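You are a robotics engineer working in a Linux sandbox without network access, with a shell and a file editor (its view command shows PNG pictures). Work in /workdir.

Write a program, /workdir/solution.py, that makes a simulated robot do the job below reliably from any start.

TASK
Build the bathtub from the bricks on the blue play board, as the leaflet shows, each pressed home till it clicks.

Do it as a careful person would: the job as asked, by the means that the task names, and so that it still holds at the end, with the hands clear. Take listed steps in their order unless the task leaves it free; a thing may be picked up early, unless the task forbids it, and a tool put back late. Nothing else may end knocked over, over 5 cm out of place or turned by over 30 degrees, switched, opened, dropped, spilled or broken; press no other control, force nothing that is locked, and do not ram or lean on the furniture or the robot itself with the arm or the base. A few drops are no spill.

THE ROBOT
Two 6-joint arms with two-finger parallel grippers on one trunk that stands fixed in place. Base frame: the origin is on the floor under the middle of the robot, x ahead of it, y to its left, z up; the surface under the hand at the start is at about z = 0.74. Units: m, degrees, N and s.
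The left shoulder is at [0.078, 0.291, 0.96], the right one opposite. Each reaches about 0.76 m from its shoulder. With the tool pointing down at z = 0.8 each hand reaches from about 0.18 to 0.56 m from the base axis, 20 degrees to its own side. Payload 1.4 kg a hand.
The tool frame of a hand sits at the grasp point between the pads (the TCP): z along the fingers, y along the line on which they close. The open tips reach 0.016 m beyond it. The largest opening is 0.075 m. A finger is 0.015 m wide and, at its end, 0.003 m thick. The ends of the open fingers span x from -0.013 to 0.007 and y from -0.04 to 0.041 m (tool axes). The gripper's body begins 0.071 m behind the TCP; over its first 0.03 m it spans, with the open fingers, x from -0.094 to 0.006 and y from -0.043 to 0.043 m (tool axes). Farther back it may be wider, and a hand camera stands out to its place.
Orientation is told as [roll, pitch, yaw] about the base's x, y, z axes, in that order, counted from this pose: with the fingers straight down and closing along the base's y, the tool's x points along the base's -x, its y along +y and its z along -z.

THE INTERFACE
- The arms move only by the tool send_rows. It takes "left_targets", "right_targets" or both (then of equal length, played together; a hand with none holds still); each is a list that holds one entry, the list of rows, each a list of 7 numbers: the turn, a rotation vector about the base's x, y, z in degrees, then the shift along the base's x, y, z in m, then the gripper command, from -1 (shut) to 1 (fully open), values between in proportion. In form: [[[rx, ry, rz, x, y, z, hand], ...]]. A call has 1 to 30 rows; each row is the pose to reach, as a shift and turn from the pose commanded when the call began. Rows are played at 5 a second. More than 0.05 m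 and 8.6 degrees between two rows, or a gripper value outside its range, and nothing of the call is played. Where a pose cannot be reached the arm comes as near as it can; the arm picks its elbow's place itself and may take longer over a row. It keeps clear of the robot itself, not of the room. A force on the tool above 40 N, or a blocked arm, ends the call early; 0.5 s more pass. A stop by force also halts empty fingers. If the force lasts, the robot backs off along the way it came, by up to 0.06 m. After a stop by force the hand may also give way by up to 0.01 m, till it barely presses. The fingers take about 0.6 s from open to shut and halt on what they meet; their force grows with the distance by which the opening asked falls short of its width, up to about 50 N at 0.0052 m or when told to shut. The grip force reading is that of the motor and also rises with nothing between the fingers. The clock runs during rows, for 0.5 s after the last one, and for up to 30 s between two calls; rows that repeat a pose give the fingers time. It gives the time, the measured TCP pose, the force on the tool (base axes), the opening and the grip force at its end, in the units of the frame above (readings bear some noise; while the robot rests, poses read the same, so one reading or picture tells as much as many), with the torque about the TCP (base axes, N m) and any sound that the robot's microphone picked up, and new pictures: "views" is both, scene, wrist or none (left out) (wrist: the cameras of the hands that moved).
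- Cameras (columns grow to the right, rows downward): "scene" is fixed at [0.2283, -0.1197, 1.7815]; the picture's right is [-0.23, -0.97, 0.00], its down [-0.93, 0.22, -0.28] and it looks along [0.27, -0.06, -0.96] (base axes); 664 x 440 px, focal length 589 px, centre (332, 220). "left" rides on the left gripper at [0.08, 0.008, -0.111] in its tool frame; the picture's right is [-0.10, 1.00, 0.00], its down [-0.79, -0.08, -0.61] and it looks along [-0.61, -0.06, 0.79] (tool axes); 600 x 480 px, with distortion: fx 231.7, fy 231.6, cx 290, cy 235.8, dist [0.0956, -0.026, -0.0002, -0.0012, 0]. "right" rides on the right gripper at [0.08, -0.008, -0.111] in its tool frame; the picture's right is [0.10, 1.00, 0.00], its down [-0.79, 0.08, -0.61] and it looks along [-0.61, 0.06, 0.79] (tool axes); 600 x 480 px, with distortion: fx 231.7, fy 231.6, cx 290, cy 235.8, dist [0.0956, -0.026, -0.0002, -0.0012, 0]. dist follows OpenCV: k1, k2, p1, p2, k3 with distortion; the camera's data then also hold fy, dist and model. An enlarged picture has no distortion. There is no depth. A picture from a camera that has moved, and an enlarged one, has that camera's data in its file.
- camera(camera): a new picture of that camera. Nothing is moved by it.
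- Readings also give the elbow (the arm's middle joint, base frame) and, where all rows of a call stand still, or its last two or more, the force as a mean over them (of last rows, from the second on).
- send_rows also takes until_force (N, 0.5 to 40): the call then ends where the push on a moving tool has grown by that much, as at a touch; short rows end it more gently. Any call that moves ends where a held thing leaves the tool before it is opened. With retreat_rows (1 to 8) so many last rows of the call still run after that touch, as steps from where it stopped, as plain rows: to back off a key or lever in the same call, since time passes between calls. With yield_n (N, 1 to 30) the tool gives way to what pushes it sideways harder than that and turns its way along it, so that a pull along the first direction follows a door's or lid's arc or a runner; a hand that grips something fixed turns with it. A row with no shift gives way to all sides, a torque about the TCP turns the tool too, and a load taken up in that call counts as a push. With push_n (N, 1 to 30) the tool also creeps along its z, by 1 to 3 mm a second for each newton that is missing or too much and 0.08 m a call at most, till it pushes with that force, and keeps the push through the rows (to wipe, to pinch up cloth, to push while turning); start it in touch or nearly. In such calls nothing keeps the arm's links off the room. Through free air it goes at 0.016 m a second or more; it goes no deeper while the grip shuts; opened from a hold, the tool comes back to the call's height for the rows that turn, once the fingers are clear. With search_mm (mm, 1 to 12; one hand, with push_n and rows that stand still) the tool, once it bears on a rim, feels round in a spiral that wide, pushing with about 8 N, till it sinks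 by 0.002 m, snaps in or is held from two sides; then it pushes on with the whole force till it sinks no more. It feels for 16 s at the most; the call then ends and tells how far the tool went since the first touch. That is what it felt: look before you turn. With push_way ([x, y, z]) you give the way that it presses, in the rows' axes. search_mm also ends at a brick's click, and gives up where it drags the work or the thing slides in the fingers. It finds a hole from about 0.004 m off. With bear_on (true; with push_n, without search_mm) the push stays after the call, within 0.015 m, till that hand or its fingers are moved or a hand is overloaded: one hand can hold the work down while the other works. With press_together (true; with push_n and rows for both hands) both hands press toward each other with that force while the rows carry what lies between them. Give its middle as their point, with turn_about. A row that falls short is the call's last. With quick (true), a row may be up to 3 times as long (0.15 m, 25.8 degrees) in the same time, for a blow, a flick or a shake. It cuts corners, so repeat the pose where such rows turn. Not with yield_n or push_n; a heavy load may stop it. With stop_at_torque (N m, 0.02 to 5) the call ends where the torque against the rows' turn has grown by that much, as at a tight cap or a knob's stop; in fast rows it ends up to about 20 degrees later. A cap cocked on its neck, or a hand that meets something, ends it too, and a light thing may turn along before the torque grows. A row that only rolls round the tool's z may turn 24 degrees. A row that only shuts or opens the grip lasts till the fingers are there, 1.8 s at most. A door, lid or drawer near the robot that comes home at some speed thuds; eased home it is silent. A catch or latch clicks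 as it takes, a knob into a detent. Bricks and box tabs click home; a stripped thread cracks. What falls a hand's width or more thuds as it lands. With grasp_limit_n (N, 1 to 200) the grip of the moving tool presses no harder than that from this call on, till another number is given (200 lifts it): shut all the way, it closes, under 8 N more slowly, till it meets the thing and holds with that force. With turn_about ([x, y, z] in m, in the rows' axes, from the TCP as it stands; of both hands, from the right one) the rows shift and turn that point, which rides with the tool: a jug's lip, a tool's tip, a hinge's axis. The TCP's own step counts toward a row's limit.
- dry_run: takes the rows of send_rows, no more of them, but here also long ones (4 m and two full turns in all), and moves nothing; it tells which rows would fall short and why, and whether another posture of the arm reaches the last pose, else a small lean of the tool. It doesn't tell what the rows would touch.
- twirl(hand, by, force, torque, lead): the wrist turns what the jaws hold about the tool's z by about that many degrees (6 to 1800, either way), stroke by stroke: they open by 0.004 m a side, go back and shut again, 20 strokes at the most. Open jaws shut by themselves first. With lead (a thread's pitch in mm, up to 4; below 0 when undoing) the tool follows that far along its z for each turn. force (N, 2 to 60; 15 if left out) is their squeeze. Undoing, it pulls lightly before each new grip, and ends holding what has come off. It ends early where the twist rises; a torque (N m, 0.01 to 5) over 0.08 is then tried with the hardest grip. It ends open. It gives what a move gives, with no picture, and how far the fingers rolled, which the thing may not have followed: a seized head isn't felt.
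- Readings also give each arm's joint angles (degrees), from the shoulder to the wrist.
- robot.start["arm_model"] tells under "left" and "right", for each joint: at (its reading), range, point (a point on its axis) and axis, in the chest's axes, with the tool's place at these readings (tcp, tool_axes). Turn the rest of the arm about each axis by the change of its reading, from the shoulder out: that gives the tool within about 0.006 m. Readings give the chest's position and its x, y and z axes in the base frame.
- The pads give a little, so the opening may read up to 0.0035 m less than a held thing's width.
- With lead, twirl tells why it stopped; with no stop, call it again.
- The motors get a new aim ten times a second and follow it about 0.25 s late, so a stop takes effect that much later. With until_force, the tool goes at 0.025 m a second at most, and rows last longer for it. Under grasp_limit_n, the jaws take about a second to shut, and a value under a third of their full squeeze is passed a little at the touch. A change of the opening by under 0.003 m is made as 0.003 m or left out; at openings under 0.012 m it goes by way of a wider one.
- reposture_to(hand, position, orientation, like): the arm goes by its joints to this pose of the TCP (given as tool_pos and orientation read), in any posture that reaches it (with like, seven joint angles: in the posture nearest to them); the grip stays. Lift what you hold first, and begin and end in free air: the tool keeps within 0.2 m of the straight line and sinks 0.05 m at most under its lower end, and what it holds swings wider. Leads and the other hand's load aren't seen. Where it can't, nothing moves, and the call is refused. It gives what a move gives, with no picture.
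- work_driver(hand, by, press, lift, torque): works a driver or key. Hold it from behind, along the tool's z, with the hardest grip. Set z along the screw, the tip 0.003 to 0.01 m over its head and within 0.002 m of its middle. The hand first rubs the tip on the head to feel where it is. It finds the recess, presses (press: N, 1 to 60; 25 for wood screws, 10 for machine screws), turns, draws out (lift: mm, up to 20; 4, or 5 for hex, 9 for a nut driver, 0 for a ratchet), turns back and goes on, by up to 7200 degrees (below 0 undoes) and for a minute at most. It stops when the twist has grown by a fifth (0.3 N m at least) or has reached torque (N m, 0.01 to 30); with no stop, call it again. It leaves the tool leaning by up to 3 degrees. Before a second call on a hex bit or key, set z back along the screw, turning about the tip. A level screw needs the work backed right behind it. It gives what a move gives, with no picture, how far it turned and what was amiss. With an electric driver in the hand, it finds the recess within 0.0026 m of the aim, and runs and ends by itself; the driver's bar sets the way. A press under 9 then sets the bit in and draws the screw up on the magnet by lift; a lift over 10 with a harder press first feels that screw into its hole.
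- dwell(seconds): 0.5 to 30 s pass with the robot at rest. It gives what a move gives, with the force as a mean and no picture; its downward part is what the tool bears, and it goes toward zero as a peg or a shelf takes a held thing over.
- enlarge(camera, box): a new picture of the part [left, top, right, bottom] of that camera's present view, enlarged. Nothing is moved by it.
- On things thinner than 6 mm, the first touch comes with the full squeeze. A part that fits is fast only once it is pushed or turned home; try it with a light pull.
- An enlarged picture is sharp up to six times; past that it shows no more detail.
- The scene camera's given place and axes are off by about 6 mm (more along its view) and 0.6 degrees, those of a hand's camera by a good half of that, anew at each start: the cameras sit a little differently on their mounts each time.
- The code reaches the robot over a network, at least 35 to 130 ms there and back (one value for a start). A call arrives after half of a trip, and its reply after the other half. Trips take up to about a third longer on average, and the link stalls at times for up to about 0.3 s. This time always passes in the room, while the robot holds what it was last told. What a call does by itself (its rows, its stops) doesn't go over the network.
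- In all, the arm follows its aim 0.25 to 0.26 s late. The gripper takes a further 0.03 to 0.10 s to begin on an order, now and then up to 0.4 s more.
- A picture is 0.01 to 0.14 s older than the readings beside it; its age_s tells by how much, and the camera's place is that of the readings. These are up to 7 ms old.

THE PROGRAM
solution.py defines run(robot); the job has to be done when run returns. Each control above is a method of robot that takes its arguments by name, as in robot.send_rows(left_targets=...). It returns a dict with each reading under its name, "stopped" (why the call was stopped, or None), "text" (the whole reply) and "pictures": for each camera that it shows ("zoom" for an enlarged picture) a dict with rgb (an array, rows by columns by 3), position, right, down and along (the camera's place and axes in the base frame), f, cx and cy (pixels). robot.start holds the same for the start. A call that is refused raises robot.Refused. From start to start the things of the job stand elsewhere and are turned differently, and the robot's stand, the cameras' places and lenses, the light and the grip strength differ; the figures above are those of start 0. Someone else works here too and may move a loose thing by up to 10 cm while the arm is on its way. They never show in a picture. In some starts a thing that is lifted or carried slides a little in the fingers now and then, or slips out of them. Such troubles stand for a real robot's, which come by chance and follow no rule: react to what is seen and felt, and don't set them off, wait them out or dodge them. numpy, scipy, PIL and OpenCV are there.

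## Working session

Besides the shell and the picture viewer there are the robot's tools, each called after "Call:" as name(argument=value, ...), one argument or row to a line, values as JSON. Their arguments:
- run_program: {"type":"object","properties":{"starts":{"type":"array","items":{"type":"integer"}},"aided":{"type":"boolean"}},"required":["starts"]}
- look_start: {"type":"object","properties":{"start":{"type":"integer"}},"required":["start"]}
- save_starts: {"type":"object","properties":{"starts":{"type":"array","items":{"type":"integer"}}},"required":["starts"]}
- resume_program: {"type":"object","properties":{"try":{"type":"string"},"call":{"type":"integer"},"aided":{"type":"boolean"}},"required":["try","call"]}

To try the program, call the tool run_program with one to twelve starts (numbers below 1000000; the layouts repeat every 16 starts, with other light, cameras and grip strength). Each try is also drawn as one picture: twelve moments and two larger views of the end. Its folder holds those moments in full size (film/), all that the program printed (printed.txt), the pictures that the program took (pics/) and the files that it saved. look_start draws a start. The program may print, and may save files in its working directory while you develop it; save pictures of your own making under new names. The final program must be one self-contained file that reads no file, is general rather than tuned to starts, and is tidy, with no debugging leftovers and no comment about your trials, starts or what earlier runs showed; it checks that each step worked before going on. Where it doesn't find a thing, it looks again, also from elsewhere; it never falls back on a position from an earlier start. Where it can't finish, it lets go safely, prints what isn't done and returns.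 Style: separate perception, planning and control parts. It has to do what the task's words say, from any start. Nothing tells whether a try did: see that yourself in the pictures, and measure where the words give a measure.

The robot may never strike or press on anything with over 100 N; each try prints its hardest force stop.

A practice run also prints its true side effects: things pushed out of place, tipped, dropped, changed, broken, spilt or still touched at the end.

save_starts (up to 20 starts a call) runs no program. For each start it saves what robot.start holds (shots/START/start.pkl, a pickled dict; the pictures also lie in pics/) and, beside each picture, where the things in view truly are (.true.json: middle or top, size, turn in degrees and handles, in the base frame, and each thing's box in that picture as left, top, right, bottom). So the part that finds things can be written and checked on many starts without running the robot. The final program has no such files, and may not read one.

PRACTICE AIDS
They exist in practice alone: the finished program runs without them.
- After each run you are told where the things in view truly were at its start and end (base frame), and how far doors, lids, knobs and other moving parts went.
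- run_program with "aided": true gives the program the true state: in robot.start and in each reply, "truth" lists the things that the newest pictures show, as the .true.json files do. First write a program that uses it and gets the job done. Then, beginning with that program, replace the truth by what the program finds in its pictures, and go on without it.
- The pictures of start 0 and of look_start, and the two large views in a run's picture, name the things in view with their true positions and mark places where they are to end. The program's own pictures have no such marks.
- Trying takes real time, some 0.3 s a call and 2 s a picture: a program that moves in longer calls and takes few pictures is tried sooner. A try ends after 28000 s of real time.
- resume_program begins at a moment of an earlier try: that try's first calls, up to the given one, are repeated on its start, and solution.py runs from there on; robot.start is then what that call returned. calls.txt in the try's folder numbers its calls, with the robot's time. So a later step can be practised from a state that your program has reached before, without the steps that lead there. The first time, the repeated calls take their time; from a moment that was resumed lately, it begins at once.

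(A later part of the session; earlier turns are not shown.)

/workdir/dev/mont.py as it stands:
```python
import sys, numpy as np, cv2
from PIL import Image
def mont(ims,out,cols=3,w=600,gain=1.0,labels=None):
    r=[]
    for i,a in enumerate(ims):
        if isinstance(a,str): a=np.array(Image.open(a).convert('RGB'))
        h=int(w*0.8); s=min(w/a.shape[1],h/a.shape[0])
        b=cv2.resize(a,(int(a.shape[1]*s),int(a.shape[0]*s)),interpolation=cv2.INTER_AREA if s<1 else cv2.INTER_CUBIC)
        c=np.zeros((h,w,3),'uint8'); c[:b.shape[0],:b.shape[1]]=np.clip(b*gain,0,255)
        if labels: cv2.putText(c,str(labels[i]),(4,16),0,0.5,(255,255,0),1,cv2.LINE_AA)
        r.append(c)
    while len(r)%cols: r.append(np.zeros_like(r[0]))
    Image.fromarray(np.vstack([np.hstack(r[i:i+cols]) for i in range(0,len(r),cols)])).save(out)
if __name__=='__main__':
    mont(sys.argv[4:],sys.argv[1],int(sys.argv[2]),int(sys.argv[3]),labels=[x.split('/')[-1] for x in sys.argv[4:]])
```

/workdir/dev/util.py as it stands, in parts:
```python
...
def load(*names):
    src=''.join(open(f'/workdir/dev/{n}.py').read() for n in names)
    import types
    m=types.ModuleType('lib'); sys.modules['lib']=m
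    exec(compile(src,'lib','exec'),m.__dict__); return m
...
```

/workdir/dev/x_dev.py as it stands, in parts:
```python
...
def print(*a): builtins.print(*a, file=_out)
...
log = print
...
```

```bash
cd /workdir/runs; python - <<'E'
import pickle, numpy as np
np.set_printoptions(suppress=True, linewidth=200, precision=2)
for s in (3,6,14):
    L=pickle.load(open(f'028_start{s}/log.pkl','rb'))
    for i,(n,kw,r) in enumerate(L):
        if r.get('stopped'):
            print('=====',s,i+1)
            for j in range(i-2,i+1):
                n,kw,r=L[j]
                if n=='send_rows':
                    print(np.array(list(kw.values())[0][0])*[1,1,1,1000,1000,1000,1])
                    print({k:v for k,v in r.items() if k!='text'})
            print(r['text'][:900])
E
```

```text
===== 3 177
[[  0.69   3.89  -0.3  -16.67  -1.47 -18.93  -1.  ]
 [  0.57   9.01  -0.59 -38.68  -5.24 -45.86  -1.  ]
 [  0.44  14.13  -1.06 -62.32  -9.8  -70.5   -1.  ]
 [  0.44  14.13  -1.06 -62.32  -9.8  -70.5   -1.  ]]
{'stopped': None, 'time': 227.0, 'left_tool_pos': [0.3112, 0.3917, 0.9308], 'left_orientation': [3.6, 1.9, 20.2], 'left_ft_force': [1.1, 0.2, 0.3], 'left_torque': [0.02, 0.03, -0.02], 'left_gripper_width': 0.0437, 'left_grip_force': 0.1, 'left_joint angles': [-18.2, 11.4, 0.0, 103.7, 66.9, 93.5, 2.0], 'left_elbow': [0.1291, 0.323, 1.2191], 'right_tool_pos': [0.471, -0.1335, 0.7864], 'right_orientation': [-3.7, -2.3, 89.4], 'right_ft_force': [1.9, 0.4, 24.8], 'right_torque': [-0.06, 0.07, -0.01], 'right_gripper_width': 0.0308, 'right_grip_force': 55.7, 'right_joint angles': [27.0, 48.0, 0.0, 81.3, 46.3, 89.7, -62.3], 'right_elbow': [0.2529, -0.2019, 1.137], "right joints allow a turn about the tool's z of": [190.0, -50.0], 'chest position': [-0.0005, 0.0003, 0.96], 'chest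 axes': [[1.0, 0.0, 0.0003], [0.0, 1.0, -0.0001], [-0.0003, 0.0001, 1.0]]}
[[ -0.1    2.98  -0.33 -14.44  -2.98 -13.25  -1.  ]
 [ -0.22   5.95  -0.72 -29.32  -6.16 -25.65  -1.  ]
 [ -0.22   5.95  -0.72 -29.32  -6.16 -25.65  -1.  ]]
{'stopped': None, 'time': 228.2, 'left_tool_pos': [0.3112, 0.3918, 0.9308], 'left_orientation': [3.6, 1.9, 20.2], 'left_ft_force': [0.3, 0.1, -0.4], 'left_torque': [0.0, -0.03, 0.02], 'left_gripper_width': 0.0437, 'left_grip_force': 0.0, 'left_joint angles': [-18.2, 11.4, 0.0, 103.7, 66.9, 93.5, 2.0], 'left_elbow': [0.1291, 0.323, 1.2191], 'right_tool_pos': [0.4681, -0.1326, 0.7768], 'right_orientation': [-2.8, -2.2, 89.5], 'right_ft_force': [4.0, 0.7, 34.5], 'right_torque': [0.09, 0.11, 0.06], 'right_gripper_width': 0.0308, 'right_grip_force': 55.6, 'right_joint angles': [27.1, 49.3, 0.0, 81.3, 45.9, 89.3, -62.3], 'right_elbow': [0.2559, -0.1998, 1.1319], "right joints allow a turn about the tool's z of": [190.0, -50.0], 'chest position': [-0.0006, 0.0003, 0.96], 'chest axes': [[1.0, 0.0, 0.0005], [0.0, 1.0, -0.0002], [-0.0005, 0.0002, 1.0]], 'heard': 'click'}
[[  0.17  -5.32   0.57  25.54   5.19  24.08  -1.  ]
 [  0.34 -10.65   1.13  51.07  10.37  48.16  -1.  ]
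 [  0.41 -15.45   1.32  71.09  13.62  74.12  -1.  ]
 [  0.48 -20.26   1.5   91.1   16.86 100.07  -1.  ]]
{'stopped': 'stopped in row 1 (right hand): the arm was blocked; the commanded pose is now the measured one', 'time': 229.0, 'left_tool_pos': [0.3112, 0.3916, 0.9308], 'left_orientation': [3.6, 2.0, 20.2], 'left_ft_force': [-0.2, -0.1, -1.2], 'left_torque': [0.02, -0.03, 0.0], 'left_gripper_width': 0.0437, 'left_grip_force': 0.1, 'left_joint angles': [-18.2, 11.5, 0.0, 103.7, 67.0, 93.5, 2.0], 'left_elbow': [0.1291, 0.323, 1.2191], 'right_tool_pos': [0.4744, -0.1332, 0.79], 'right_orientation': [-4.6, -1.9, 89.6], 'right_ft_force': [1.0, -0.6, 4.1], 'right_torque': [0.02, 0.11, -0.02], 'right_gripper_width': 0.0308, 'right_grip_force': 55.7, 'right_joint angles': [27.1, 47.9, 0.0, 80.8, 46.4, 90.4, -62.4], 'right_elbow': [0.2519, -0.2019, 1.1369], "right joints allow a turn about the tool's z of": [190.0, -50.0], 'chest position': [-0.0003, 0.0002, 0.96], 'chest axes': [[1.0, 0.0, 0.0001], [0.0, 1.0, 0.0], [-0.0001, 0.0, 1.0]], 'stops so far': 1, 'stopped in row 1 (right hand)': 'the arm was blocked; the commanded pose is now the measured one'}
time: 229.0
left_tool_pos: [0.3112, 0.3916, 0.9308]
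left_orientation: [3.6, 2.0, 20.2]
left_ft_force: [-0.2, -0.1, -1.2]
left_torque: [0.02, -0.03, 0.0]
left_gripper_width: 0.0437
left_grip_force: 0.1
left_joint angles: [-18.2, 11.5, 0.0, 103.7, 67.0, 93.5, 2.0]
left_elbow: [0.1291, 0.323, 1.2191]
right_tool_pos: [0.4744, -0.1332, 0.79]
right_orientation: [-4.6, -1.9, 89.6]
right_ft_force: [1.0, -0.6, 4.1]
right_torque: [0.02, 0.11, -0.02]
right_gripper_width: 0.0308
right_grip_force: 55.7
right_joint angles: [27.1, 47.9, 0.0, 80.8, 46.4, 90.4, -62.4]
right_elbow: [0.2519, -0.2019, 1.1369]
right joints allow a turn about the tool's z of: [190.0, -50.0]
chest position: [-0.0003, 0.0002, 0.96]
chest axes: [[1.0, 0.0, 0.0001], [0.0, 1.0, 0.0], [-0.0001, 0.0, 1.0]]
stops so far: 1
stopped in row 1 (right hand): the arm was blocked; the commanded pose is now the measured one
===== 6 170
[[ -0.04   0.13   0.04  -2.48  -0.25 -17.77  -1.  ]
 [ -0.15   1.81   0.03 -11.1   -0.71 -44.39  -1.  ]
 [ -0.26   3.49   0.03 -21.47  -1.25 -70.48  -1.  ]
 [ -0.26   3.49   0.03 -21.47  -1.25 -70.48  -1.  ]]
{'stopped': None, 'time': 236.3, 'left_tool_pos': [0.3138, 0.3954, 0.9399], 'left_orientation': [0.7, -2.6, 20.1], 'left_ft_force': [0.5, 0.4, 1.0], 'left_torque': [0.03, 0.01, -0.01], 'left_gripper_width': 0.0745, 'left_grip_force': 0.0, 'left_joint angles': [-20.2, 7.6, 0.0, 105.2, 64.6, 90.7, -0.1], 'left_elbow': [0.1109, 0.3188, 1.222], 'right_tool_pos': [0.4891, -0.282, 0.7745], 'right_orientation': [-0.4, 1.4, 0.1], 'right_ft_force': [-0.1, -0.8, 26.0], 'right_torque': [0.18, 0.11, -0.01], 'right_gripper_width': 0.0306, 'right_grip_force': 60.1, 'right_joint angles': [2.3, 57.5, 0.0, 66.7, 57.1, 90.3, 2.2], 'right_elbow': [0.302, -0.29, 1.1021], "right joints allow a turn about the tool's z of": [120.0, -120.0], 'chest position': [-0.0003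, 0.0003, 0.9601], 'chest axes': [[1.0, 0.0, 0.0004], [0.0, 1.0, -0.0002], [-0.0004, 0.0002, 1.0]]}
[[ -0.11   1.74  -0.   -12.55  -0.63 -26.37  -1.  ]
 [ -0.11   1.74  -0.   -12.55  -0.63 -26.37  -1.  ]]
{'stopped': 'stopped in row 2 (right hand): the arm was blocked; the commanded pose is now the measured one', 'time': 237.8, 'left_tool_pos': [0.3141, 0.3952, 0.9396], 'left_orientation': [0.7, -2.7, 20.0], 'left_ft_force': [-0.6, -1.2, -0.3], 'left_torque': [-0.02, 0.01, -0.02], 'left_gripper_width': 0.0745, 'left_grip_force': 0.0, 'left_joint angles': [-20.1, 7.6, 0.0, 105.2, 64.5, 90.7, -0.1], 'left_elbow': [0.112, 0.319, 1.2221], 'right_tool_pos': [0.4876, -0.2822, 0.777], 'right_orientation': [-0.3, 1.7, 0.1], 'right_ft_force': [1.2, 1.4, 3.4], 'right_torque': [-0.1, -0.17, 0.02], 'right_gripper_width': 0.0306, 'right_grip_force': 60.0, 'right_joint angles': [2.3, 57.4, 0.0, 66.4, 58.0, 90.2, 2.2], 'right_elbow': [0.302, -0.29, 1.1021], "right joints allow a turn about the tool's z of": [120.0, -120.0], 'chest position': [-0.0, 0.0001, 0.9601], 'chest axes': [[1.0, 0.0, 0.0001], [0.0, 1.0, -0.0001], [-0.0001, 0.0001, 1.0]], 'stops so far': 1, 'stopped in row 2 (right hand)': 'the arm was blocked; the commanded pose is now the measured one'}
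time: 237.8
left_tool_pos: [0.3141, 0.3952, 0.9396]
left_orientation: [0.7, -2.7, 20.0]
left_ft_force: [-0.6, -1.2, -0.3]
left_torque: [-0.02, 0.01, -0.02]
left_gripper_width: 0.0745
left_grip_force: 0.0
left_joint angles: [-20.1, 7.6, 0.0, 105.2, 64.5, 90.7, -0.1]
left_elbow: [0.112, 0.319, 1.2221]
right_tool_pos: [0.4876, -0.2822, 0.777]
right_orientation: [-0.3, 1.7, 0.1]
right_ft_force: [1.2, 1.4, 3.4]
right_torque: [-0.1, -0.17, 0.02]
right_gripper_width: 0.0306
right_grip_force: 60.0
right_joint angles: [2.3, 57.4, 0.0, 66.4, 58.0, 90.2, 2.2]
right_elbow: [0.302, -0.29, 1.1021]
right joints allow a turn about the tool's z of: [120.0, -120.0]
chest position: [-0.0, 0.0001, 0.9601]
chest axes: [[1.0, 0.0, 0.0001], [0.0, 1.0, -0.0001], [-0.0001, 0.0001, 1.0]]
stops so far: 1
stopped in row 2 (right hand): the arm was blocked; the commanded pose is now the measured one
===== 14 208
[[  0.1    0.13   0.83  -0.22  -0.01  -3.87  -1.  ]
 [  0.23   0.17   0.84  -0.22  -0.07  -7.59  -1.  ]
 [  0.35   0.21   0.86  -0.21  -0.12 -11.32  -1.  ]
 [  0.35   0.21   0.86  -0.21  -0.12 -11.32  -1.  ]]
{'stopped': None, 'time': 340.8, 'left_tool_pos': [0.313, 0.3936, 0.9328], 'left_orientation': [-0.3, 0.1, 20.2], 'left_ft_force': [0.5, 0.2, -0.8], 'left_torque': [0.0, 0.0, 0.03], 'left_gripper_width': 0.0053, 'left_grip_force': 0.1, 'left_joint angles': [-20.5, 10.1, 0.0, 104.4, 65.6, 89.7, -0.3], 'left_elbow': [0.1219, 0.3231, 1.2202], 'right_tool_pos': [0.4891, -0.1334, 0.7811], 'right_orientation': [-1.5, -0.6, -0.4], 'right_ft_force': [-0.6, 0.9, 4.6], 'right_torque': [-0.06, 0.01, 0.01], 'right_gripper_width': 0.0306, 'right_grip_force': 59.1, 'right_joint angles': [19.9, 63.3, 0.0, 53.6, 63.2, 91.6, 20.3], 'right_elbow': [0.3, -0.2129, 1.079], "right joints allow a turn about the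 tool's z of": [100.0, -140.0], 'chest position': [-0.0001, -0.0002, 0.96], 'chest axes': [[1.0, 0.0, 0.0001], [0.0, 1.0, 0.0], [-0.0001, 0.0, 1.0]]}
[[ -1.67   0.96  -0.29  -5.09  -2.58 -18.28  -1.  ]
 [ -2.98   2.95  -0.3  -14.96  -7.79 -47.88  -1.  ]
 [ -4.28   4.95  -0.29 -26.77 -13.7  -76.76  -1.  ]
 [ -4.28   4.95  -0.29 -26.77 -13.7  -76.76  -1.  ]]
{'stopped': 'stopped in row 4 (right hand): the force on the tool passed its limit at 40 N (the readings are from after the stop); the commanded pose is now the measured one', 'time': 342.5, 'left_tool_pos': [0.3127, 0.3934, 0.9327], 'left_orientation': [-0.3, 0.2, 20.1], 'left_ft_force': [0.0, 0.2, -0.1], 'left_torque': [-0.01, 0.01, 0.0], 'left_gripper_width': 0.0053, 'left_grip_force': 0.0, 'left_joint angles': [-20.4, 10.1, 0.0, 104.4, 65.7, 89.7, -0.3], 'left_elbow': [0.1219, 0.3231, 1.2202], 'right_tool_pos': [0.4883, -0.1332, 0.7782], 'right_orientation': [-1.7, -0.4, -0.3], 'right_ft_force': [0.5, -0.2, 1.4], 'right_torque': [0.11, -0.08, 0.02], 'right_gripper_width': 0.0306, 'right_grip_force': 59.1, 'right_joint angles': [20.0, 63.6, 0.0, 53.6, 63.0, 91.7, 20.3], 'right_elbow': [0.3011, -0.212, 1.077], "right joints allow a turn about the tool's z of": [100.0, -140.0], 'chest position': [-0.0, -0.0002, 0.96], 'chest axes': [[1.0, 0.0, 0.0], [0.0, 1.0, 0.0], [0.0, 0.0, 1.0]], 'heard': 'click', 'stops so far': '1, the hardest at 40 N', 'stopped in row 4 (right hand)': 'the force on the tool passed its limit at 40 N (the readings are from after the stop); the commanded pose is now the measured one'}
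time: 342.5
left_tool_pos: [0.3127, 0.3934, 0.9327]
left_orientation: [-0.3, 0.2, 20.1]
left_ft_force: [0.0, 0.2, -0.1]
left_torque: [-0.01, 0.01, 0.0]
left_gripper_width: 0.0053
left_grip_force: 0.0
left_joint angles: [-20.4, 10.1, 0.0, 104.4, 65.7, 89.7, -0.3]
left_elbow: [0.1219, 0.3231, 1.2202]
right_tool_pos: [0.4883, -0.1332, 0.7782]
right_orientation: [-1.7, -0.4, -0.3]
right_ft_force: [0.5, -0.2, 1.4]
right_torque: [0.11, -0.08, 0.02]
right_gripper_width: 0.0306
right_grip_force: 59.1
right_joint angles: [20.0, 63.6, 0.0, 53.6, 63.0, 91.7, 20.3]
right_elbow: [0.3011, -0.212, 1.077]
right joints allow a turn about the tool's z of: [100.0, -140.0]
chest position: [-0.0, -0.0002, 0.96]
chest axes: [[1.0, 0.0, 0.0], [0.0, 1.0, 0.0], [0.0, 0.0, 1.0]]
heard: click
stops so far: 1, the hardest at 40 N
stopped in row 4 (right hand): the force on the tool passed its limit at 40 N (the rea
```

```bash
cd /workdir/runs; grep -h '^press' 028_*/out.txt 027*/out.txt 026*/out.txt | cut -c1-120
```

```text
press 26 [2.8, 0.3, 25.0] dq [ 0.1  1.   0.6 -0.9  0.1  0. ] give 1.12 click
press 26 [1.2, 0.8, 24.2] dq [ 0.1  1.1  0.3 -0.8  0.   0. ] give 1.12 click
press 26 [0.6, 0.2, 24.6] dq [ 0.   1.1  0.6 -0.8 -0.9  0. ] give 1.12 click
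press 26 [1.2, -0.8, 25.7] dq [ 0.   1.   0.  -0.6  0.2 -0.1] give 1.12 click
press 26 [0.9, 0.4, 24.8] dq [ 0.   0.6  0.7 -1.2  0.   0. ] give 1.12 click
press 26 [0.8, 1.0, 24.6] dq [ 0.   1.1  0.5 -0.5 -0.6 -0.2] give 1.12 click
press 26 [3.1, 3.6, 24.2] dq [ 0.1  0.8  1.  -1.2  0.2  0. ] give 1.12 click
press 26 [-0.8, -1.3, 23.9] dq [ 0.1  1.3 -0.1 -0.6  0.1  0. ] give 1.12 click
press 26 [1.9, 0.4, 24.8] dq [ 0.1  0.7  0.6 -0.7 -0.7  0.1] give 1.12 None
press 35 [4.0, 0.7, 34.5] dq [ 0.2  2.   0.6 -1.1 -1.1  0.1] give 1.16 click
press 26 [-2.3, -0.9, 25.5] dq [ 0.1  0.7  0.4 -0.9  0.3  0. ] give 1.12 click
press 26 [1.3, 0.6, 25.1] dq [-0.1  0.8  0.2 -0.9  0.2  0. ] give 1.12 click
press 26 [-2.3, -0.9, 25.4] dq [ 0.1  0.8  0.4 -0.8 -0.4  0. ] give 1.12 click
press 26 [-1.7, -0.3, 25.2] dq [ 0.1  0.8  0.4 -0.9  0.3  0. ] give 1.12 click
press 26 [-2.9, -0.6, 25.2] dq [ 0.   0.8  0.1 -0.5  0.2  0. ] give 1.12 click
press 26 [-0.1, -0.8, 26.0] dq [ 0.   0.2  0.9 -1.2  0.1  0.1] give 1.12 None
```

```bash
cd /workdir/runs; grep -v '^survey' 028_start6/out.txt | cut -c1-190 | sed -n 76,125p; ls 028_start6 | tr '\n' ' ' | cut -c1-1500
```

```text
 gauge [-0.31  0.03  0.38  0.05  0.17  0.04] h -0.08 lean 0.08 t 181.6 rt 774
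DONE 1 clicks 1 t 184.5 call 132 rt 781
== call 132 cpu 27 rt 781
PICK yellow 2x4 brick left at [632.91 129.57 756.6 ] tilt 0  tool z [ 0.42 -0.03 -0.91] t 144.8
[42]  sight yellow 2x4 brick score 0.84/0.79 moved [7.77 9.37 0.  ] yaw -0.6 E [ 0.    0.   -5.65 -0.12  2.12 -0.04]
[43]  sight yellow 2x4 brick score 0.85/0.84 moved [1.11 4.22 0.  ] yaw 0.4 E [ 0.    0.   -5.15 -0.26  2.16 -0.04]
  mouth [ -0.7   -2.81 -22.89]
[44]  sight yellow 2x4 brick score 0.84/0.80 moved [ 2.15 -0.97  0.  ] yaw -0.1 E [ 0.    0.   -6.41 -0.21  2.22 -0.04]
  at [ 0.93  1.16 -0.8 ]
  shut w 62.6 of 63.4 59.6
[45]  held score 0.85/0.81 [-1.37 -0.02  1.65 -0.06 -0.05 -0.01] w 62.6
DOWN yellow 2x4 brick [ 3.18  0.45 -0.18 -0.05 -0.56  0.24] t 204.8
== call 147 cpu 28 rt 871
PICK yellow 2x4 brick right at [386.74 -24.53 749.6 ] tilt 0  tool z [-0.  0. -1.] t 187.8
[46]  sight yellow 2x4 brick score 0.89/0.88 moved [2.2  9.81 0.  ] yaw 2.3 E [ 0.    0.   -0.72 -0.23 -1.64  0.  ]
[47]  sight yellow 2x4 brick score 0.84/0.82 moved [0.21 0.66 0.  ] yaw 0.1 E [ 0.    0.   -1.65 -0.49 -1.38  0.  ]
  mouth [  2.18  -2.53 -21.34]
[48]  sight yellow 2x4 brick score 0.80/0.77 moved [-0.42  0.36  0.  ] yaw -0.1 E [ 0.    0.   -1.04 -0.57 -1.48  0.01]
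  at [1.26 0.84 0.71]
  shut w 30.8 of 31.4 60.1
SET yellow 2x4 brick
[49]  sight green 6x10 plate score 0.90/0.87 moved [3.89 0.97 0.  ] yaw -0.0 E [ 0.    0.   -0.18 -0.29 -1.56  0.  ]
[50]  held score 0.80/0.69 [-1.03  0.04 -1.76 -0.25 -0.44  0.07] w 30.8
 gauge [-1.87 -2.52 39.86  0.29 -0.9  -0.58] h 37.23 lean 0.42 t 225.7 rt 942
[51]  sight green 6x10 plate score 0.88/0.85 moved [-0.39  1.62  0.  ] yaw 0.3 E [ 0.    0.   -0.31 -0.14 -1.65 -0.  ]
[52]  held score 0.81/0.66 [-0.97  0.02 -1.84 -0.24 -0.5   0.06] w 30.8
 gauge [ 0.76 -0.17  8.45  0.   -0.15 -0.02] h 9.55 lean 0.06 t 227.4 rt 953
[53]  sight green 6x10 plate score 0.87/0.82 moved [ 0.04 -0.5   0.  ] yaw -0.1 E [ 0.    0.    0.15 -0.18 -1.59 -0.  ]
[54]  held score 0.80/0.66 [-0.98  0.03 -1.79 -0.23 -0.45  0.03] w 30.8
 gauge [ 1.12  0.34  4.45 -0.04 -0.35  0.08] h 6.07 lean 0.15 t 228.8 rt 975
   hop [1.22 0.34 0.   0.  ] level 4.2 bias 0.15 lift 0.94 [0.24 0.24 0.26 0.28 0.2  0.26]
[55]  sight green 6x10 plate score 0.87/0.82 moved [-0.5  -0.03  0.  ] yaw 0.0 E [ 0.    0.    0.38 -0.22 -1.72 -0.  ]
[56]  held score 0.79/0.64 [-1.    0.02 -1.82 -0.19 -0.61  0.02] w 30.8
 gauge [-1.63 -0.19  4.25 -0.24 -0.14  0.18] h 1.86 lean 0.09 t 230.7 rt 1007
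   hop [-1.63 -0.19  0.    0.  ] level 4.2 bias 0.01 lift 0.94 [0.24 0.24 0.26 0.28 0.2  0.26]
[57]  sight green 6x10 plate score 0.87/0.84 moved [0.43 0.05 0.  ] yaw -0.0 E [ 0.    0.   -0.14 -0.23 -1.63  0.  ]
[58]  held score 0.81/0.66 [-1.03  0.06 -1.8  -0.27 -0.59 -0.03] w 30.8
 gauge [ 0.89 -0.16  4.81 -0.13 -1.02  0.35] h 6.06 lean 0.45 t 232.6 rt 1036
   hop [ 1.04 -0.16  0.    0.35] level 4.2 bias 0.21 lift 0.91 [0.24 0.24 0.26 0.13 0.18 0.26]
[59]  sight green 6x10 plate score 0.88/0.84 moved [-0.54 -0.03  0.  ] yaw -0.0 E [ 0.    0.   -0.05 -0.22 -1.61  0.  ]
[60]  held score 0.79/0.65 [-1.01  0.04 -1.84 -0.25 -0.61  0.02] w 30.6
 gauge [-0.06  0.01  3.43 -0.16 -0.83  0.05] h 3.35 lean 0.37 t 234.7 rt 1071
press 26 [-0.1, -0.8, 26.0] dq [ 0.   0.2  0.9 -1.2  0.1  0.1] give 1.12 None
SETBACK the right arm was stopped: stopped in row 2 (right hand): the arm was blocked; the commanded pose is now the measured one call 170
[61]  held score 0.78/0.61 [-0.96  0.02 -1.84 -0.2  -0.29  0.02] w 30.6
DOWN yellow 2x4 brick [-6.99 -1.25  6.75 -0.21  1.27  0.17] t 244.6
[62] view wh16:95 wh6:92 gr4:87 wh4:85 gr2:82 ye8:78
== call 182 cpu 30 rt 1232
PICK yellow 2x4 brick right at [ 376.17 -276.78  749.6 ] tilt 0  tool z [ 0.  0. -1.] t 251.9
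[63]  sight yellow 2x4 brick score 0.89/0.84 moved [-0.38  0.18  0.  ] yaw -0.5 E [ 0.    0.   -6.59 -0.14 -2.2  -0.  ]
calls.txt d011_sight.jpg d012_sight.jpg d013_sight.jpg d014_sight.jpg d015_held.jpg d016_sight.jpg d017_sight.jpg d018_sight.jpg d019_held.jpg d020_sight.jpg d021_sight.jpg d022_sight.jpg d023_sight.jpg d024_sight.jpg d025_sight.jpg d026_sight.jpg d027_sight.jpg d028_sight.jpg d029_held.jpg d030_sight.jpg d031_held.jpg d032_sight.jpg d033_held.jpg d034_sight.jpg d035_held.jpg d036_sight.jpg d037_held.jpg d038_sight.jpg d039_held.jpg d040_sight.jpg d041_held.jpg d042_sight.jpg d043_sight.jpg d044_sight.jpg d045_held.jpg d046_sight.jpg d047_sight.jpg d048_sight.jpg d049_sight.jpg d050_held.jpg d051_sight.jpg d052_held.jpg d053_sight.jpg d054_held.jpg d055_sight.jpg d056_held.jpg d057_sight.jpg d058_held.jpg d059_sight.jpg d060_held.jpg d061_held.jpg d063_sight.jpg d064_sight.jpg d065_sight.jpg d066_sight.jpg d067_sight.jpg d068_held.jpg d070_sight.jpg d071_sight.jpg d072_sight.jpg d073_sight.jpg d074_held.jpg d076_sight.jpg d077_sight.jpg d078_sight.jpg d079_sight.jpg d080_sight.jpg d081_sight.jpg d082_sight.jpg film film.png log.pkl out.txt pics printed.txt s0064.pkl s0081.pkl s0096.pkl s0132.pkl s0147.pkl s0182.pkl s0206.pkl s0228.pkl solution.py v001.pkl v002.pkl v003.pkl v004.pkl v005.pkl v006.pkl v007.pkl v008.pkl v009.pkl v010.pkl v062.pkl v069.pkl v075.pkl 
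```

```bash
cd /workdir/runs; python - <<'E'
import pickle, numpy as np
np.set_printoptions(suppress=True, linewidth=200, precision=2)
L=pickle.load(open(f'028_start6/log.pkl','rb'))
for rng in (range(122,131),range(163,176)):
  for j in rng:
    n,kw,r=L[j]
    if n=='send_rows' and 'right_tool_pos' in r: print(j+1,r['time'],r['right_tool_pos'],r['right_orientation'],r['right_ft_force'],r['right_torque'],r['right_gripper_width'],r.get('heard'))
  print()
E
cat 028_start6/printed.txt | head; tail -5 028_start6/calls.txt; ls 028_start6/film
```

```text
124 176.9 [0.4896, -0.2189, 0.7832] [0.5, 1.5, 0.0] [-0.9, -0.3, -0.9] [-0.04, -0.01, 0.01] 0.0306 None
126 178.8 [0.4886, -0.2195, 0.7825] [0.4, 1.9, 0.0] [-0.3, -0.8, 0.2] [0.03, -0.01, -0.02] 0.0306 None
128 180.6 [0.488, -0.2202, 0.7759] [0.1, 2.2, 0.0] [-2.9, -0.6, 25.2] [0.01, -0.15, -0.04] 0.0306 click
129 181.6 [0.4884, -0.2195, 0.7792] [0.2, 2.4, 0.0] [-5.5, -1.0, -0.7] [0.03, -0.01, 0.06] 0.0306 None
131 183.1 [0.4932, -0.2195, 0.7839] [0.4, 1.8, -0.1] [-3.4, -0.2, 0.2] [-0.05, -0.03, 0.0] 0.0346 None

165 232.6 [0.4911, -0.282, 0.7815] [-0.3, 1.2, 0.4] [0.1, -0.3, 3.7] [0.0, 0.07, 0.01] 0.0308 None
167 234.7 [0.4898, -0.2817, 0.7799] [-0.3, 1.4, 0.2] [-1.7, -0.3, 1.7] [0.04, 0.06, -0.03] 0.0306 None
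169 236.3 [0.4891, -0.282, 0.7745] [-0.4, 1.4, 0.1] [-0.1, -0.8, 26.0] [0.18, 0.11, -0.01] 0.0306 None
170 237.8 [0.4876, -0.2822, 0.777] [-0.3, 1.7, 0.1] [1.2, 1.4, 3.4] [-0.1, -0.17, 0.02] 0.0306 None
171 239.3 [0.4844, -0.282, 0.7911] [-0.3, 2.5, 0.1] [0.1, -0.3, -2.0] [-0.02, 0.02, -0.03] 0.0306 None
172 242.1 [0.3721, -0.2752, 0.7763] [-0.3, 3.0, 0.4] [0.3, -0.6, 0.1] [-0.02, 0.03, 0.02] 0.0306 None
174 243.8 [0.3721, -0.2765, 0.7692] [-0.2, 3.2, 0.1] [-2.4, -0.2, 11.4] [0.14, -0.58, 0.04] 0.0306 click, pop
175 244.6 [0.372, -0.2764, 0.77] [-0.3, 3.2, 0.2] [0.0, -0.3, 3.7] [0.0, -0.18, 0.0] 0.0306 None
176 245.8 [0.3722, -0.2761, 0.7699] [-0.3, 3.1, 0.2] [0.8, 0.9, 0.9] [-0.02, 0.02, 0.02] 0.0436 None

240 326.8 s enlarge
241 328.1 s send_rows
242 329.6 s send_rows
243 332.0 s send_rows
244 332.2 s enlarge
00_0s.png
01_23s.png
02_55s.png
03_77s.png
04_102s.png
05_125s.png
06_139s.png
07_171s.png
08_202s.png
09_242s.png
10_289s.png
11_332s.png
```

View /workdir/runs/028_start6/d060_held.jpg

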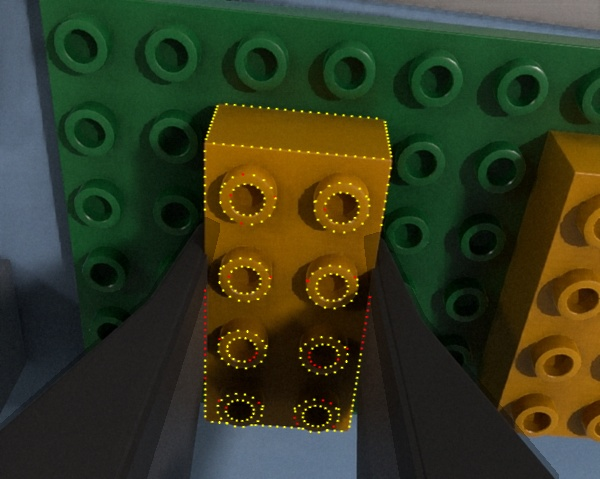

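```bash
cd /workdir/runs; for f in 028_*/out.txt 027*/out.txt; do grep -E '^PICK|^  at' $f | awk '/^PICK/{if(n>1)print s; s=$2" "$3" "$5; n=0; next}{s=s" |"$0; n++}END{if(n>1)print s}' | sed 's/  at//g; s/  */ /g'; done; echo; grep -c '^PICK' 028_*/out.txt; grep -h 'hop \[' 028_*/out.txt | wc -l; grep -h '^DONE' 028_*/out.txt | wc -l
```

```text
yellow 2x4 right | [ 2.19 -2.87 2.29] | [-1.44 1.23 0.06]
yellow 2x4 left | [0.1 2.38 3.97] | [-0.98 4.66 5.34] | [-0.42 -0.04 -0.55]
yellow 2x4 left | [1.5 2.48 2.07] | [-0.83 -0.09 -0.05]
yellow 2x4 left | [ 4.03 -0.1 -0.84] | [-0.96 0.89 -0.11]
green 6x10 right | [ 2.63 -0.32 -0.73] | [-1.09 -0.43 -0.84]
green 6x10 right | [-0.89 2.22 -5.12] | [-2.84 -0.91 -1.26] | [-0.09 -0.01 -1.2 ]
yellow 2x4 left | [-0.74 0.8 -2.05] | [-2.38 -0.88 -0.03] | [-0.12 0.33 1.34]
white 2x8 right | [ 1.81 1.64 -0.82] | [-1.64 -1.61 -0.58]
green 6x10 right | [ 1.42 -2.49 -5.06] | [-0.79 1.15 -1.31]
white 2x8 right | [ 0.11 -1.51 -0.8 ] | [-0.99 -0.49 -1.13]
green 6x10 right | [-0.53 2.87 -4.78] | [ 0.65 0.37 -0.77]
yellow 2x4 right | [-0.46 -3.21 -2.15] | [0.93 3.48 3.16] | [-0.8 -2.9 -4.65] | [0.81 2.77 3.12] | [-0.35 -1.54 -2.84] | [-0.14 -0.89 -0.21]
yellow 2x4 right | [3.46 0.57 4.56] | [-1.35 0.18 -3.19] | [-1.08 0.17 -0.02]
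yellow 2x4 right | [ 1.29 -0.04 3.54] | [0.4 0.04 0.05]
yellow 2x4 right | [1.06 0.11 3.95] | [-2.38 0.25 -3.02] | [-3.46 0.09 -0.49] | [-2.16 0.69 -2.81] | [-0.18 0.08 1.56]

028_start1/out.txt:8
028_start13/out.txt:7
028_start14/out.txt:7
028_start3/out.txt:6
028_start5/out.txt:11
028_start6/out.txt:8
21
13
```

```bash
cd /workdir/dev; cat util.py; cat /tmp/p.py | head -60; cat /tmp/w.py; python /tmp/w.py 2>&1 | cut -c1-220 | head -60
```

```text
import pickle,sys,glob,os
sys.path.insert(0,'/workdir/dev')
from mont import mont
def load(*names):
    src=''.join(open(f'/workdir/dev/{n}.py').read() for n in names)
    import types
    m=types.ModuleType('lib'); sys.modules['lib']=m
    exec(compile(src,'lib','exec'),m.__dict__); return m
import cv2,numpy as np
def draw(pic,rows,place,sup=None,img=None,s=1,col=(255,255,0)):
    img=cv2.resize(pic.rgb,None,fx=s,fy=s,interpolation=cv2.INTER_CUBIC) if img is None else img
    px=(pic.project(rows[:,:3]@place[:3,:3].T+place[:3,3])+.5)*s-.5
    for i,p in enumerate(px):
        if abs(p).max()>1e4: continue
        c=col if sup is None or sup[i]>.4 else (255,0,0)
        cv2.circle(img,tuple((p*16).round().astype(int)),10,c,-1,cv2.LINE_AA,4)
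    return img
def use(g,*names):
    L=load(*names); g.update({k:v for k,v in L.__dict__.items() if not k.startswith('__')}); return L
np.set_printoptions(suppress=True,linewidth=200,precision=2)
import json
from PIL import Image
def rawpic(p):
    p=p[:-4] if p.endswith('.png') else p
    d=json.load(open(p+'.json')); d['rgb']=np.array(Image.open(p+'.png').convert('RGB')); return d
ALL=('g0_geom','g0b_bricks','g1_vision','g3_survey','g2_kin','g4_plan','g5_arm')
def names(g): return {'green base':g['BASE'],'yellow':g['FOOT'],'white two-by-eight':g['FLOOR'],'blue two':g['WATER'],'white one-by-six':g['SIDE'],'white one-by-four':g['END'],'pink':g['BATHER'],'brown':g['TRAY'],'purple':g['SOAP'],'grey one':g['PIPE'],'red':g['HOT'],'blue round':g['COLD'],'grey two':g['SPOUT']}
import sys,time; sys.path.insert(0,'/workdir/dev')
from util import *
use(globals(),*ALL); N=names(globals())
class R: pass
for st in map(int,sys.argv[1:]):
    r=R(); r.start=pickle.load(open(f'shots/{st}/start.pkl','rb')); arms=[Arm(r,'right'),Arm(r,'left')]
    tr={}
    for f in glob.glob(f'shots/{st}/pics/*.true.json'):
        j=json.load(open(f)); j=j['things'] if isinstance(j,dict) else j
        for t in j: tr[t['name'],tuple(t['centre'])]=t
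    sc=Scene(Board(np.array([0,437.]),np.array([0,655.]),(-680,290)))
    for t in tr.values():
        k=[v for n,v in N.items() if t['name'].startswith(n)]
        if not k: continue
        k=k[0]; c=np.array(t['centre'])*1000; P=spin(Z,t['yaw'])
        if t['tilt']>60:
            P=(P@spin(X,90)) if not k.round else spin(Y,-90)@spin(Z,-90)
            if P[0,2]>0: P=spin(Z,180)@P
        elif t['tilt']: P=spin(Y,-t['tilt'])@P
        p=Part(k,set_on(P,k,(c[0],c[1],t['foot_top_z'][0]*1000)),model_of(k))
        if k==BASE: sc.tub=p
        else: sc.loose.append(p)
    t0=time.process_time(); S=sites(arms[0],sc); out=[]
    bl=in_the_way(sc,S[0]); base=sc.tub
    def show(p,pl):
        if pl is None: return '**%s NONE**'%p.kind
        a,g,place=pl; pit=np.degrees(np.arcsin(g.hold[:3,0]@up_axis(p.place))); ro=np.degrees(np.arcsin(g.hold[:3,1]@up_axis(p.place)))
        return '%s%d%s:%s%s p%d%s'%(p.kind.colour[:2],len(p.kind.studs),'L'*(p.tilt>60),a.side[0],'S'*g.by_studs,round(pit),' r%d'%round(ro) if abs(ro)>1 else '')
    for p in bl:
        pl=plan_ferry(arms,sc,p,parking_spots(arms[0],sc,p.middle)); out.append('!'+show(p,pl)); sc.loose.remove(p)
    out.append(show(base,plan_ferry(arms[:1],sc,base,[S[0][:3,3]],(90,-90))))
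    sc.tub=Part(BASE,S[0],tub_model(18)); nd=0
    for p in list(sc.loose):
        step=[s for s in LEAFLET if s.kind==p.kind][0]
        if plan_direct(arms[0],sc,p,step): nd+=1; continue
        out.append(show(p,plan_ferry(arms,sc,p,parking_spots(arms[0],sc,p.middle))))
    print(st,'n',len(sc.loose)+len(bl),'site',S[0][:2,3],'t %.0f'%(time.process_time()-t0),'direct',nd,' '.join(out))
import sys; sys.path.insert(0,'/workdir/dev')
from util import *
use(globals(),*ALL)
for s in LEAFLET:
    g=building_grasps(s)
    print(s.kind,[(d[:2].tolist(),round(h,1)) for d,h in walls(s)],[len(f) for f in footings(s)],[(round(heading((s.place@x.hold)[:3,0])),x.hold[:3,3].round(1).tolist(),round(x.width),round(finger_room(s,x.hold,x),1)) for x in g[:3]])
yellow 2x4 brick [] [8] [(-90, [-3.1, 0.0, 25.0], 31, np.float64(4.8)), (-90, [-2.2, 0.0, 29.0], 31, np.float64(8.8)), (-90, [1.1, -0.0, 25.0], 31, np.float64(4.8))]
yellow 2x4 brick [] [8] [(-90, [-3.1, 0.0, 25.0], 31, np.float64(4.8)), (-90, [-2.2, 0.0, 29.0], 31, np.float64(8.8)), (-90, [1.1, -0.0, 25.0], 31, np.float64(4.8))]
white 2x8 plate [] [4, 4] [(0, [2.2, -0.0, 16.0], 31, np.float64(7.9)), (180, [-2.2, 0.0, 16.0], 31, np.float64(7.9)), (0, [-2.0, 0.0, 16.0], 31, np.float64(4.9))]
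white 2x8 plate [([-0.0, -1.0], 6.4)] [4, 4] [(-90, [-0.0, -1.7, 22.4], 57, np.float64(2.2)), (-90, [-0.0, -1.7, 22.4], 25, np.float64(3.3)), (-90, [16.0, -1.7, 22.4], 57, np.float64(2.2))]
blue 2x3 plate [] [3, 3] [(-90, [-0.0, -1.7, 22.4], 9, np.float64(2.2))]
blue 2x3 plate [([-1.0, -0.0], 6.4)] [3, 3] [(-90, [-0.0, -1.7, 22.4], 9, np.float64(2.2))]
white 1x6 brick [([-0.0, -1.0], 6.4)] [6] [(180, [-2.2, 0.0, 29.0], 15, np.float64(2.5)), (0, [2.2, -0.0, 29.0], 15, np.float64(2.5)), (-90, [-0.0, -1.7, 35.2], 57, np.float64(9.7))]
white 1x6 brick [([0.0, 1.0], 6.4)] [6] [(180, [-2.2, 0.0, 29.0], 15, np.float64(2.5)), (0, [2.2, -0.0, 29.0], 15, np.float64(2.5)), (-90, [-0.0, -1.7, 35.2], 57, np.float64(10.5))]
white 1x4 brick [([1.0, 0.0], 19.2)] [2, 2] [(-90, [-2.2, 0.0, 29.0], 15, np.float64(2.5)), (-90, [-6.4, 0.0, 29.0], 15, np.float64(2.5)), (-90, [2.0, -0.0, 29.0], 15, np.float64(1.3))]
white 1x4 brick [([-1.0, -0.0], 19.2)] [2, 2] [(-90, [-2.2, 0.0, 29.0], 15, np.float64(2.5)), (-90, [-6.4, 0.0, 29.0], 15, np.float64(2.5)), (-90, [2.0, -0.0, 29.0], 15, np.float64(1.3))]
pink 2x2 round brick [([0.0, 1.0], 12.8), ([-0.0, -1.0], 12.8)] [4] [(-90, [-0.0, -3.1, 25.0], 31, np.float64(4.9)), (-90, [-0.0, -2.2, 29.0], 31, np.float64(7.9)), (-90, [0.0, 1.1, 25.0], 31, np.float64(3.0))]
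brown 1x4 plate [] [1, 1] [(-90, [-2.2, 0.0, 16.0], 15, np.float64(7.9)), (-90, [2.0, -0.0, 16.0], 15, np.float64(4.9)), (-90, [-6.4, 0.0, 16.0], 15, np.float64(3.7))]
purple 1x2 brick [] [2] [(-90, [-3.1, 0.0, 25.0], 15, np.float64(5.5)), (-90, [-2.2, 0.0, 29.0], 15, np.float64(9.2)), (-90, [1.1, -0.0, 25.0], 15, np.float64(5.5))]
grey 1x2 brick [] [2] [(-90, [-3.1, 0.0, 25.0], 15, np.float64(5.5)), (-90, [-2.2, 0.0, 29.0], 15, np.float64(9.2)), (-90, [1.1, -0.0, 25.0], 15, np.float64(5.5))]
blue 1x1 round brick [([-0.0, -1.0], 19.2)] [1] [(-90, [0.0, 1.1, 25.0], 15, np.float64(3.2)), (-90, [0.0, 2.0, 29.0], 15, np.float64(4.1))]
red 1x1 round brick [([0.0, 1.0], 19.2)] [1] [(-90, [-0.0, -6.4, 29.0], 15, np.float64(1.7))]
grey 1x2 brick [] [2] [(-90, [-3.1, 0.0, 25.0], 15, np.float64(5.5)), (-90, [-2.2, 0.0, 29.0], 15, np.float64(9.2)), (-90, [1.1, -0.0, 25.0], 15, np.float64(5.5))]
grey 2x2 brick [] [2] [(-90, [-0.0, -3.1, 25.0], 31, np.float64(5.5)), (-90, [-0.0, -2.2, 29.0], 31, np.float64(9.2)), (-90, [0.0, 1.1, 25.0], 31, np.float64(5.5))]
```

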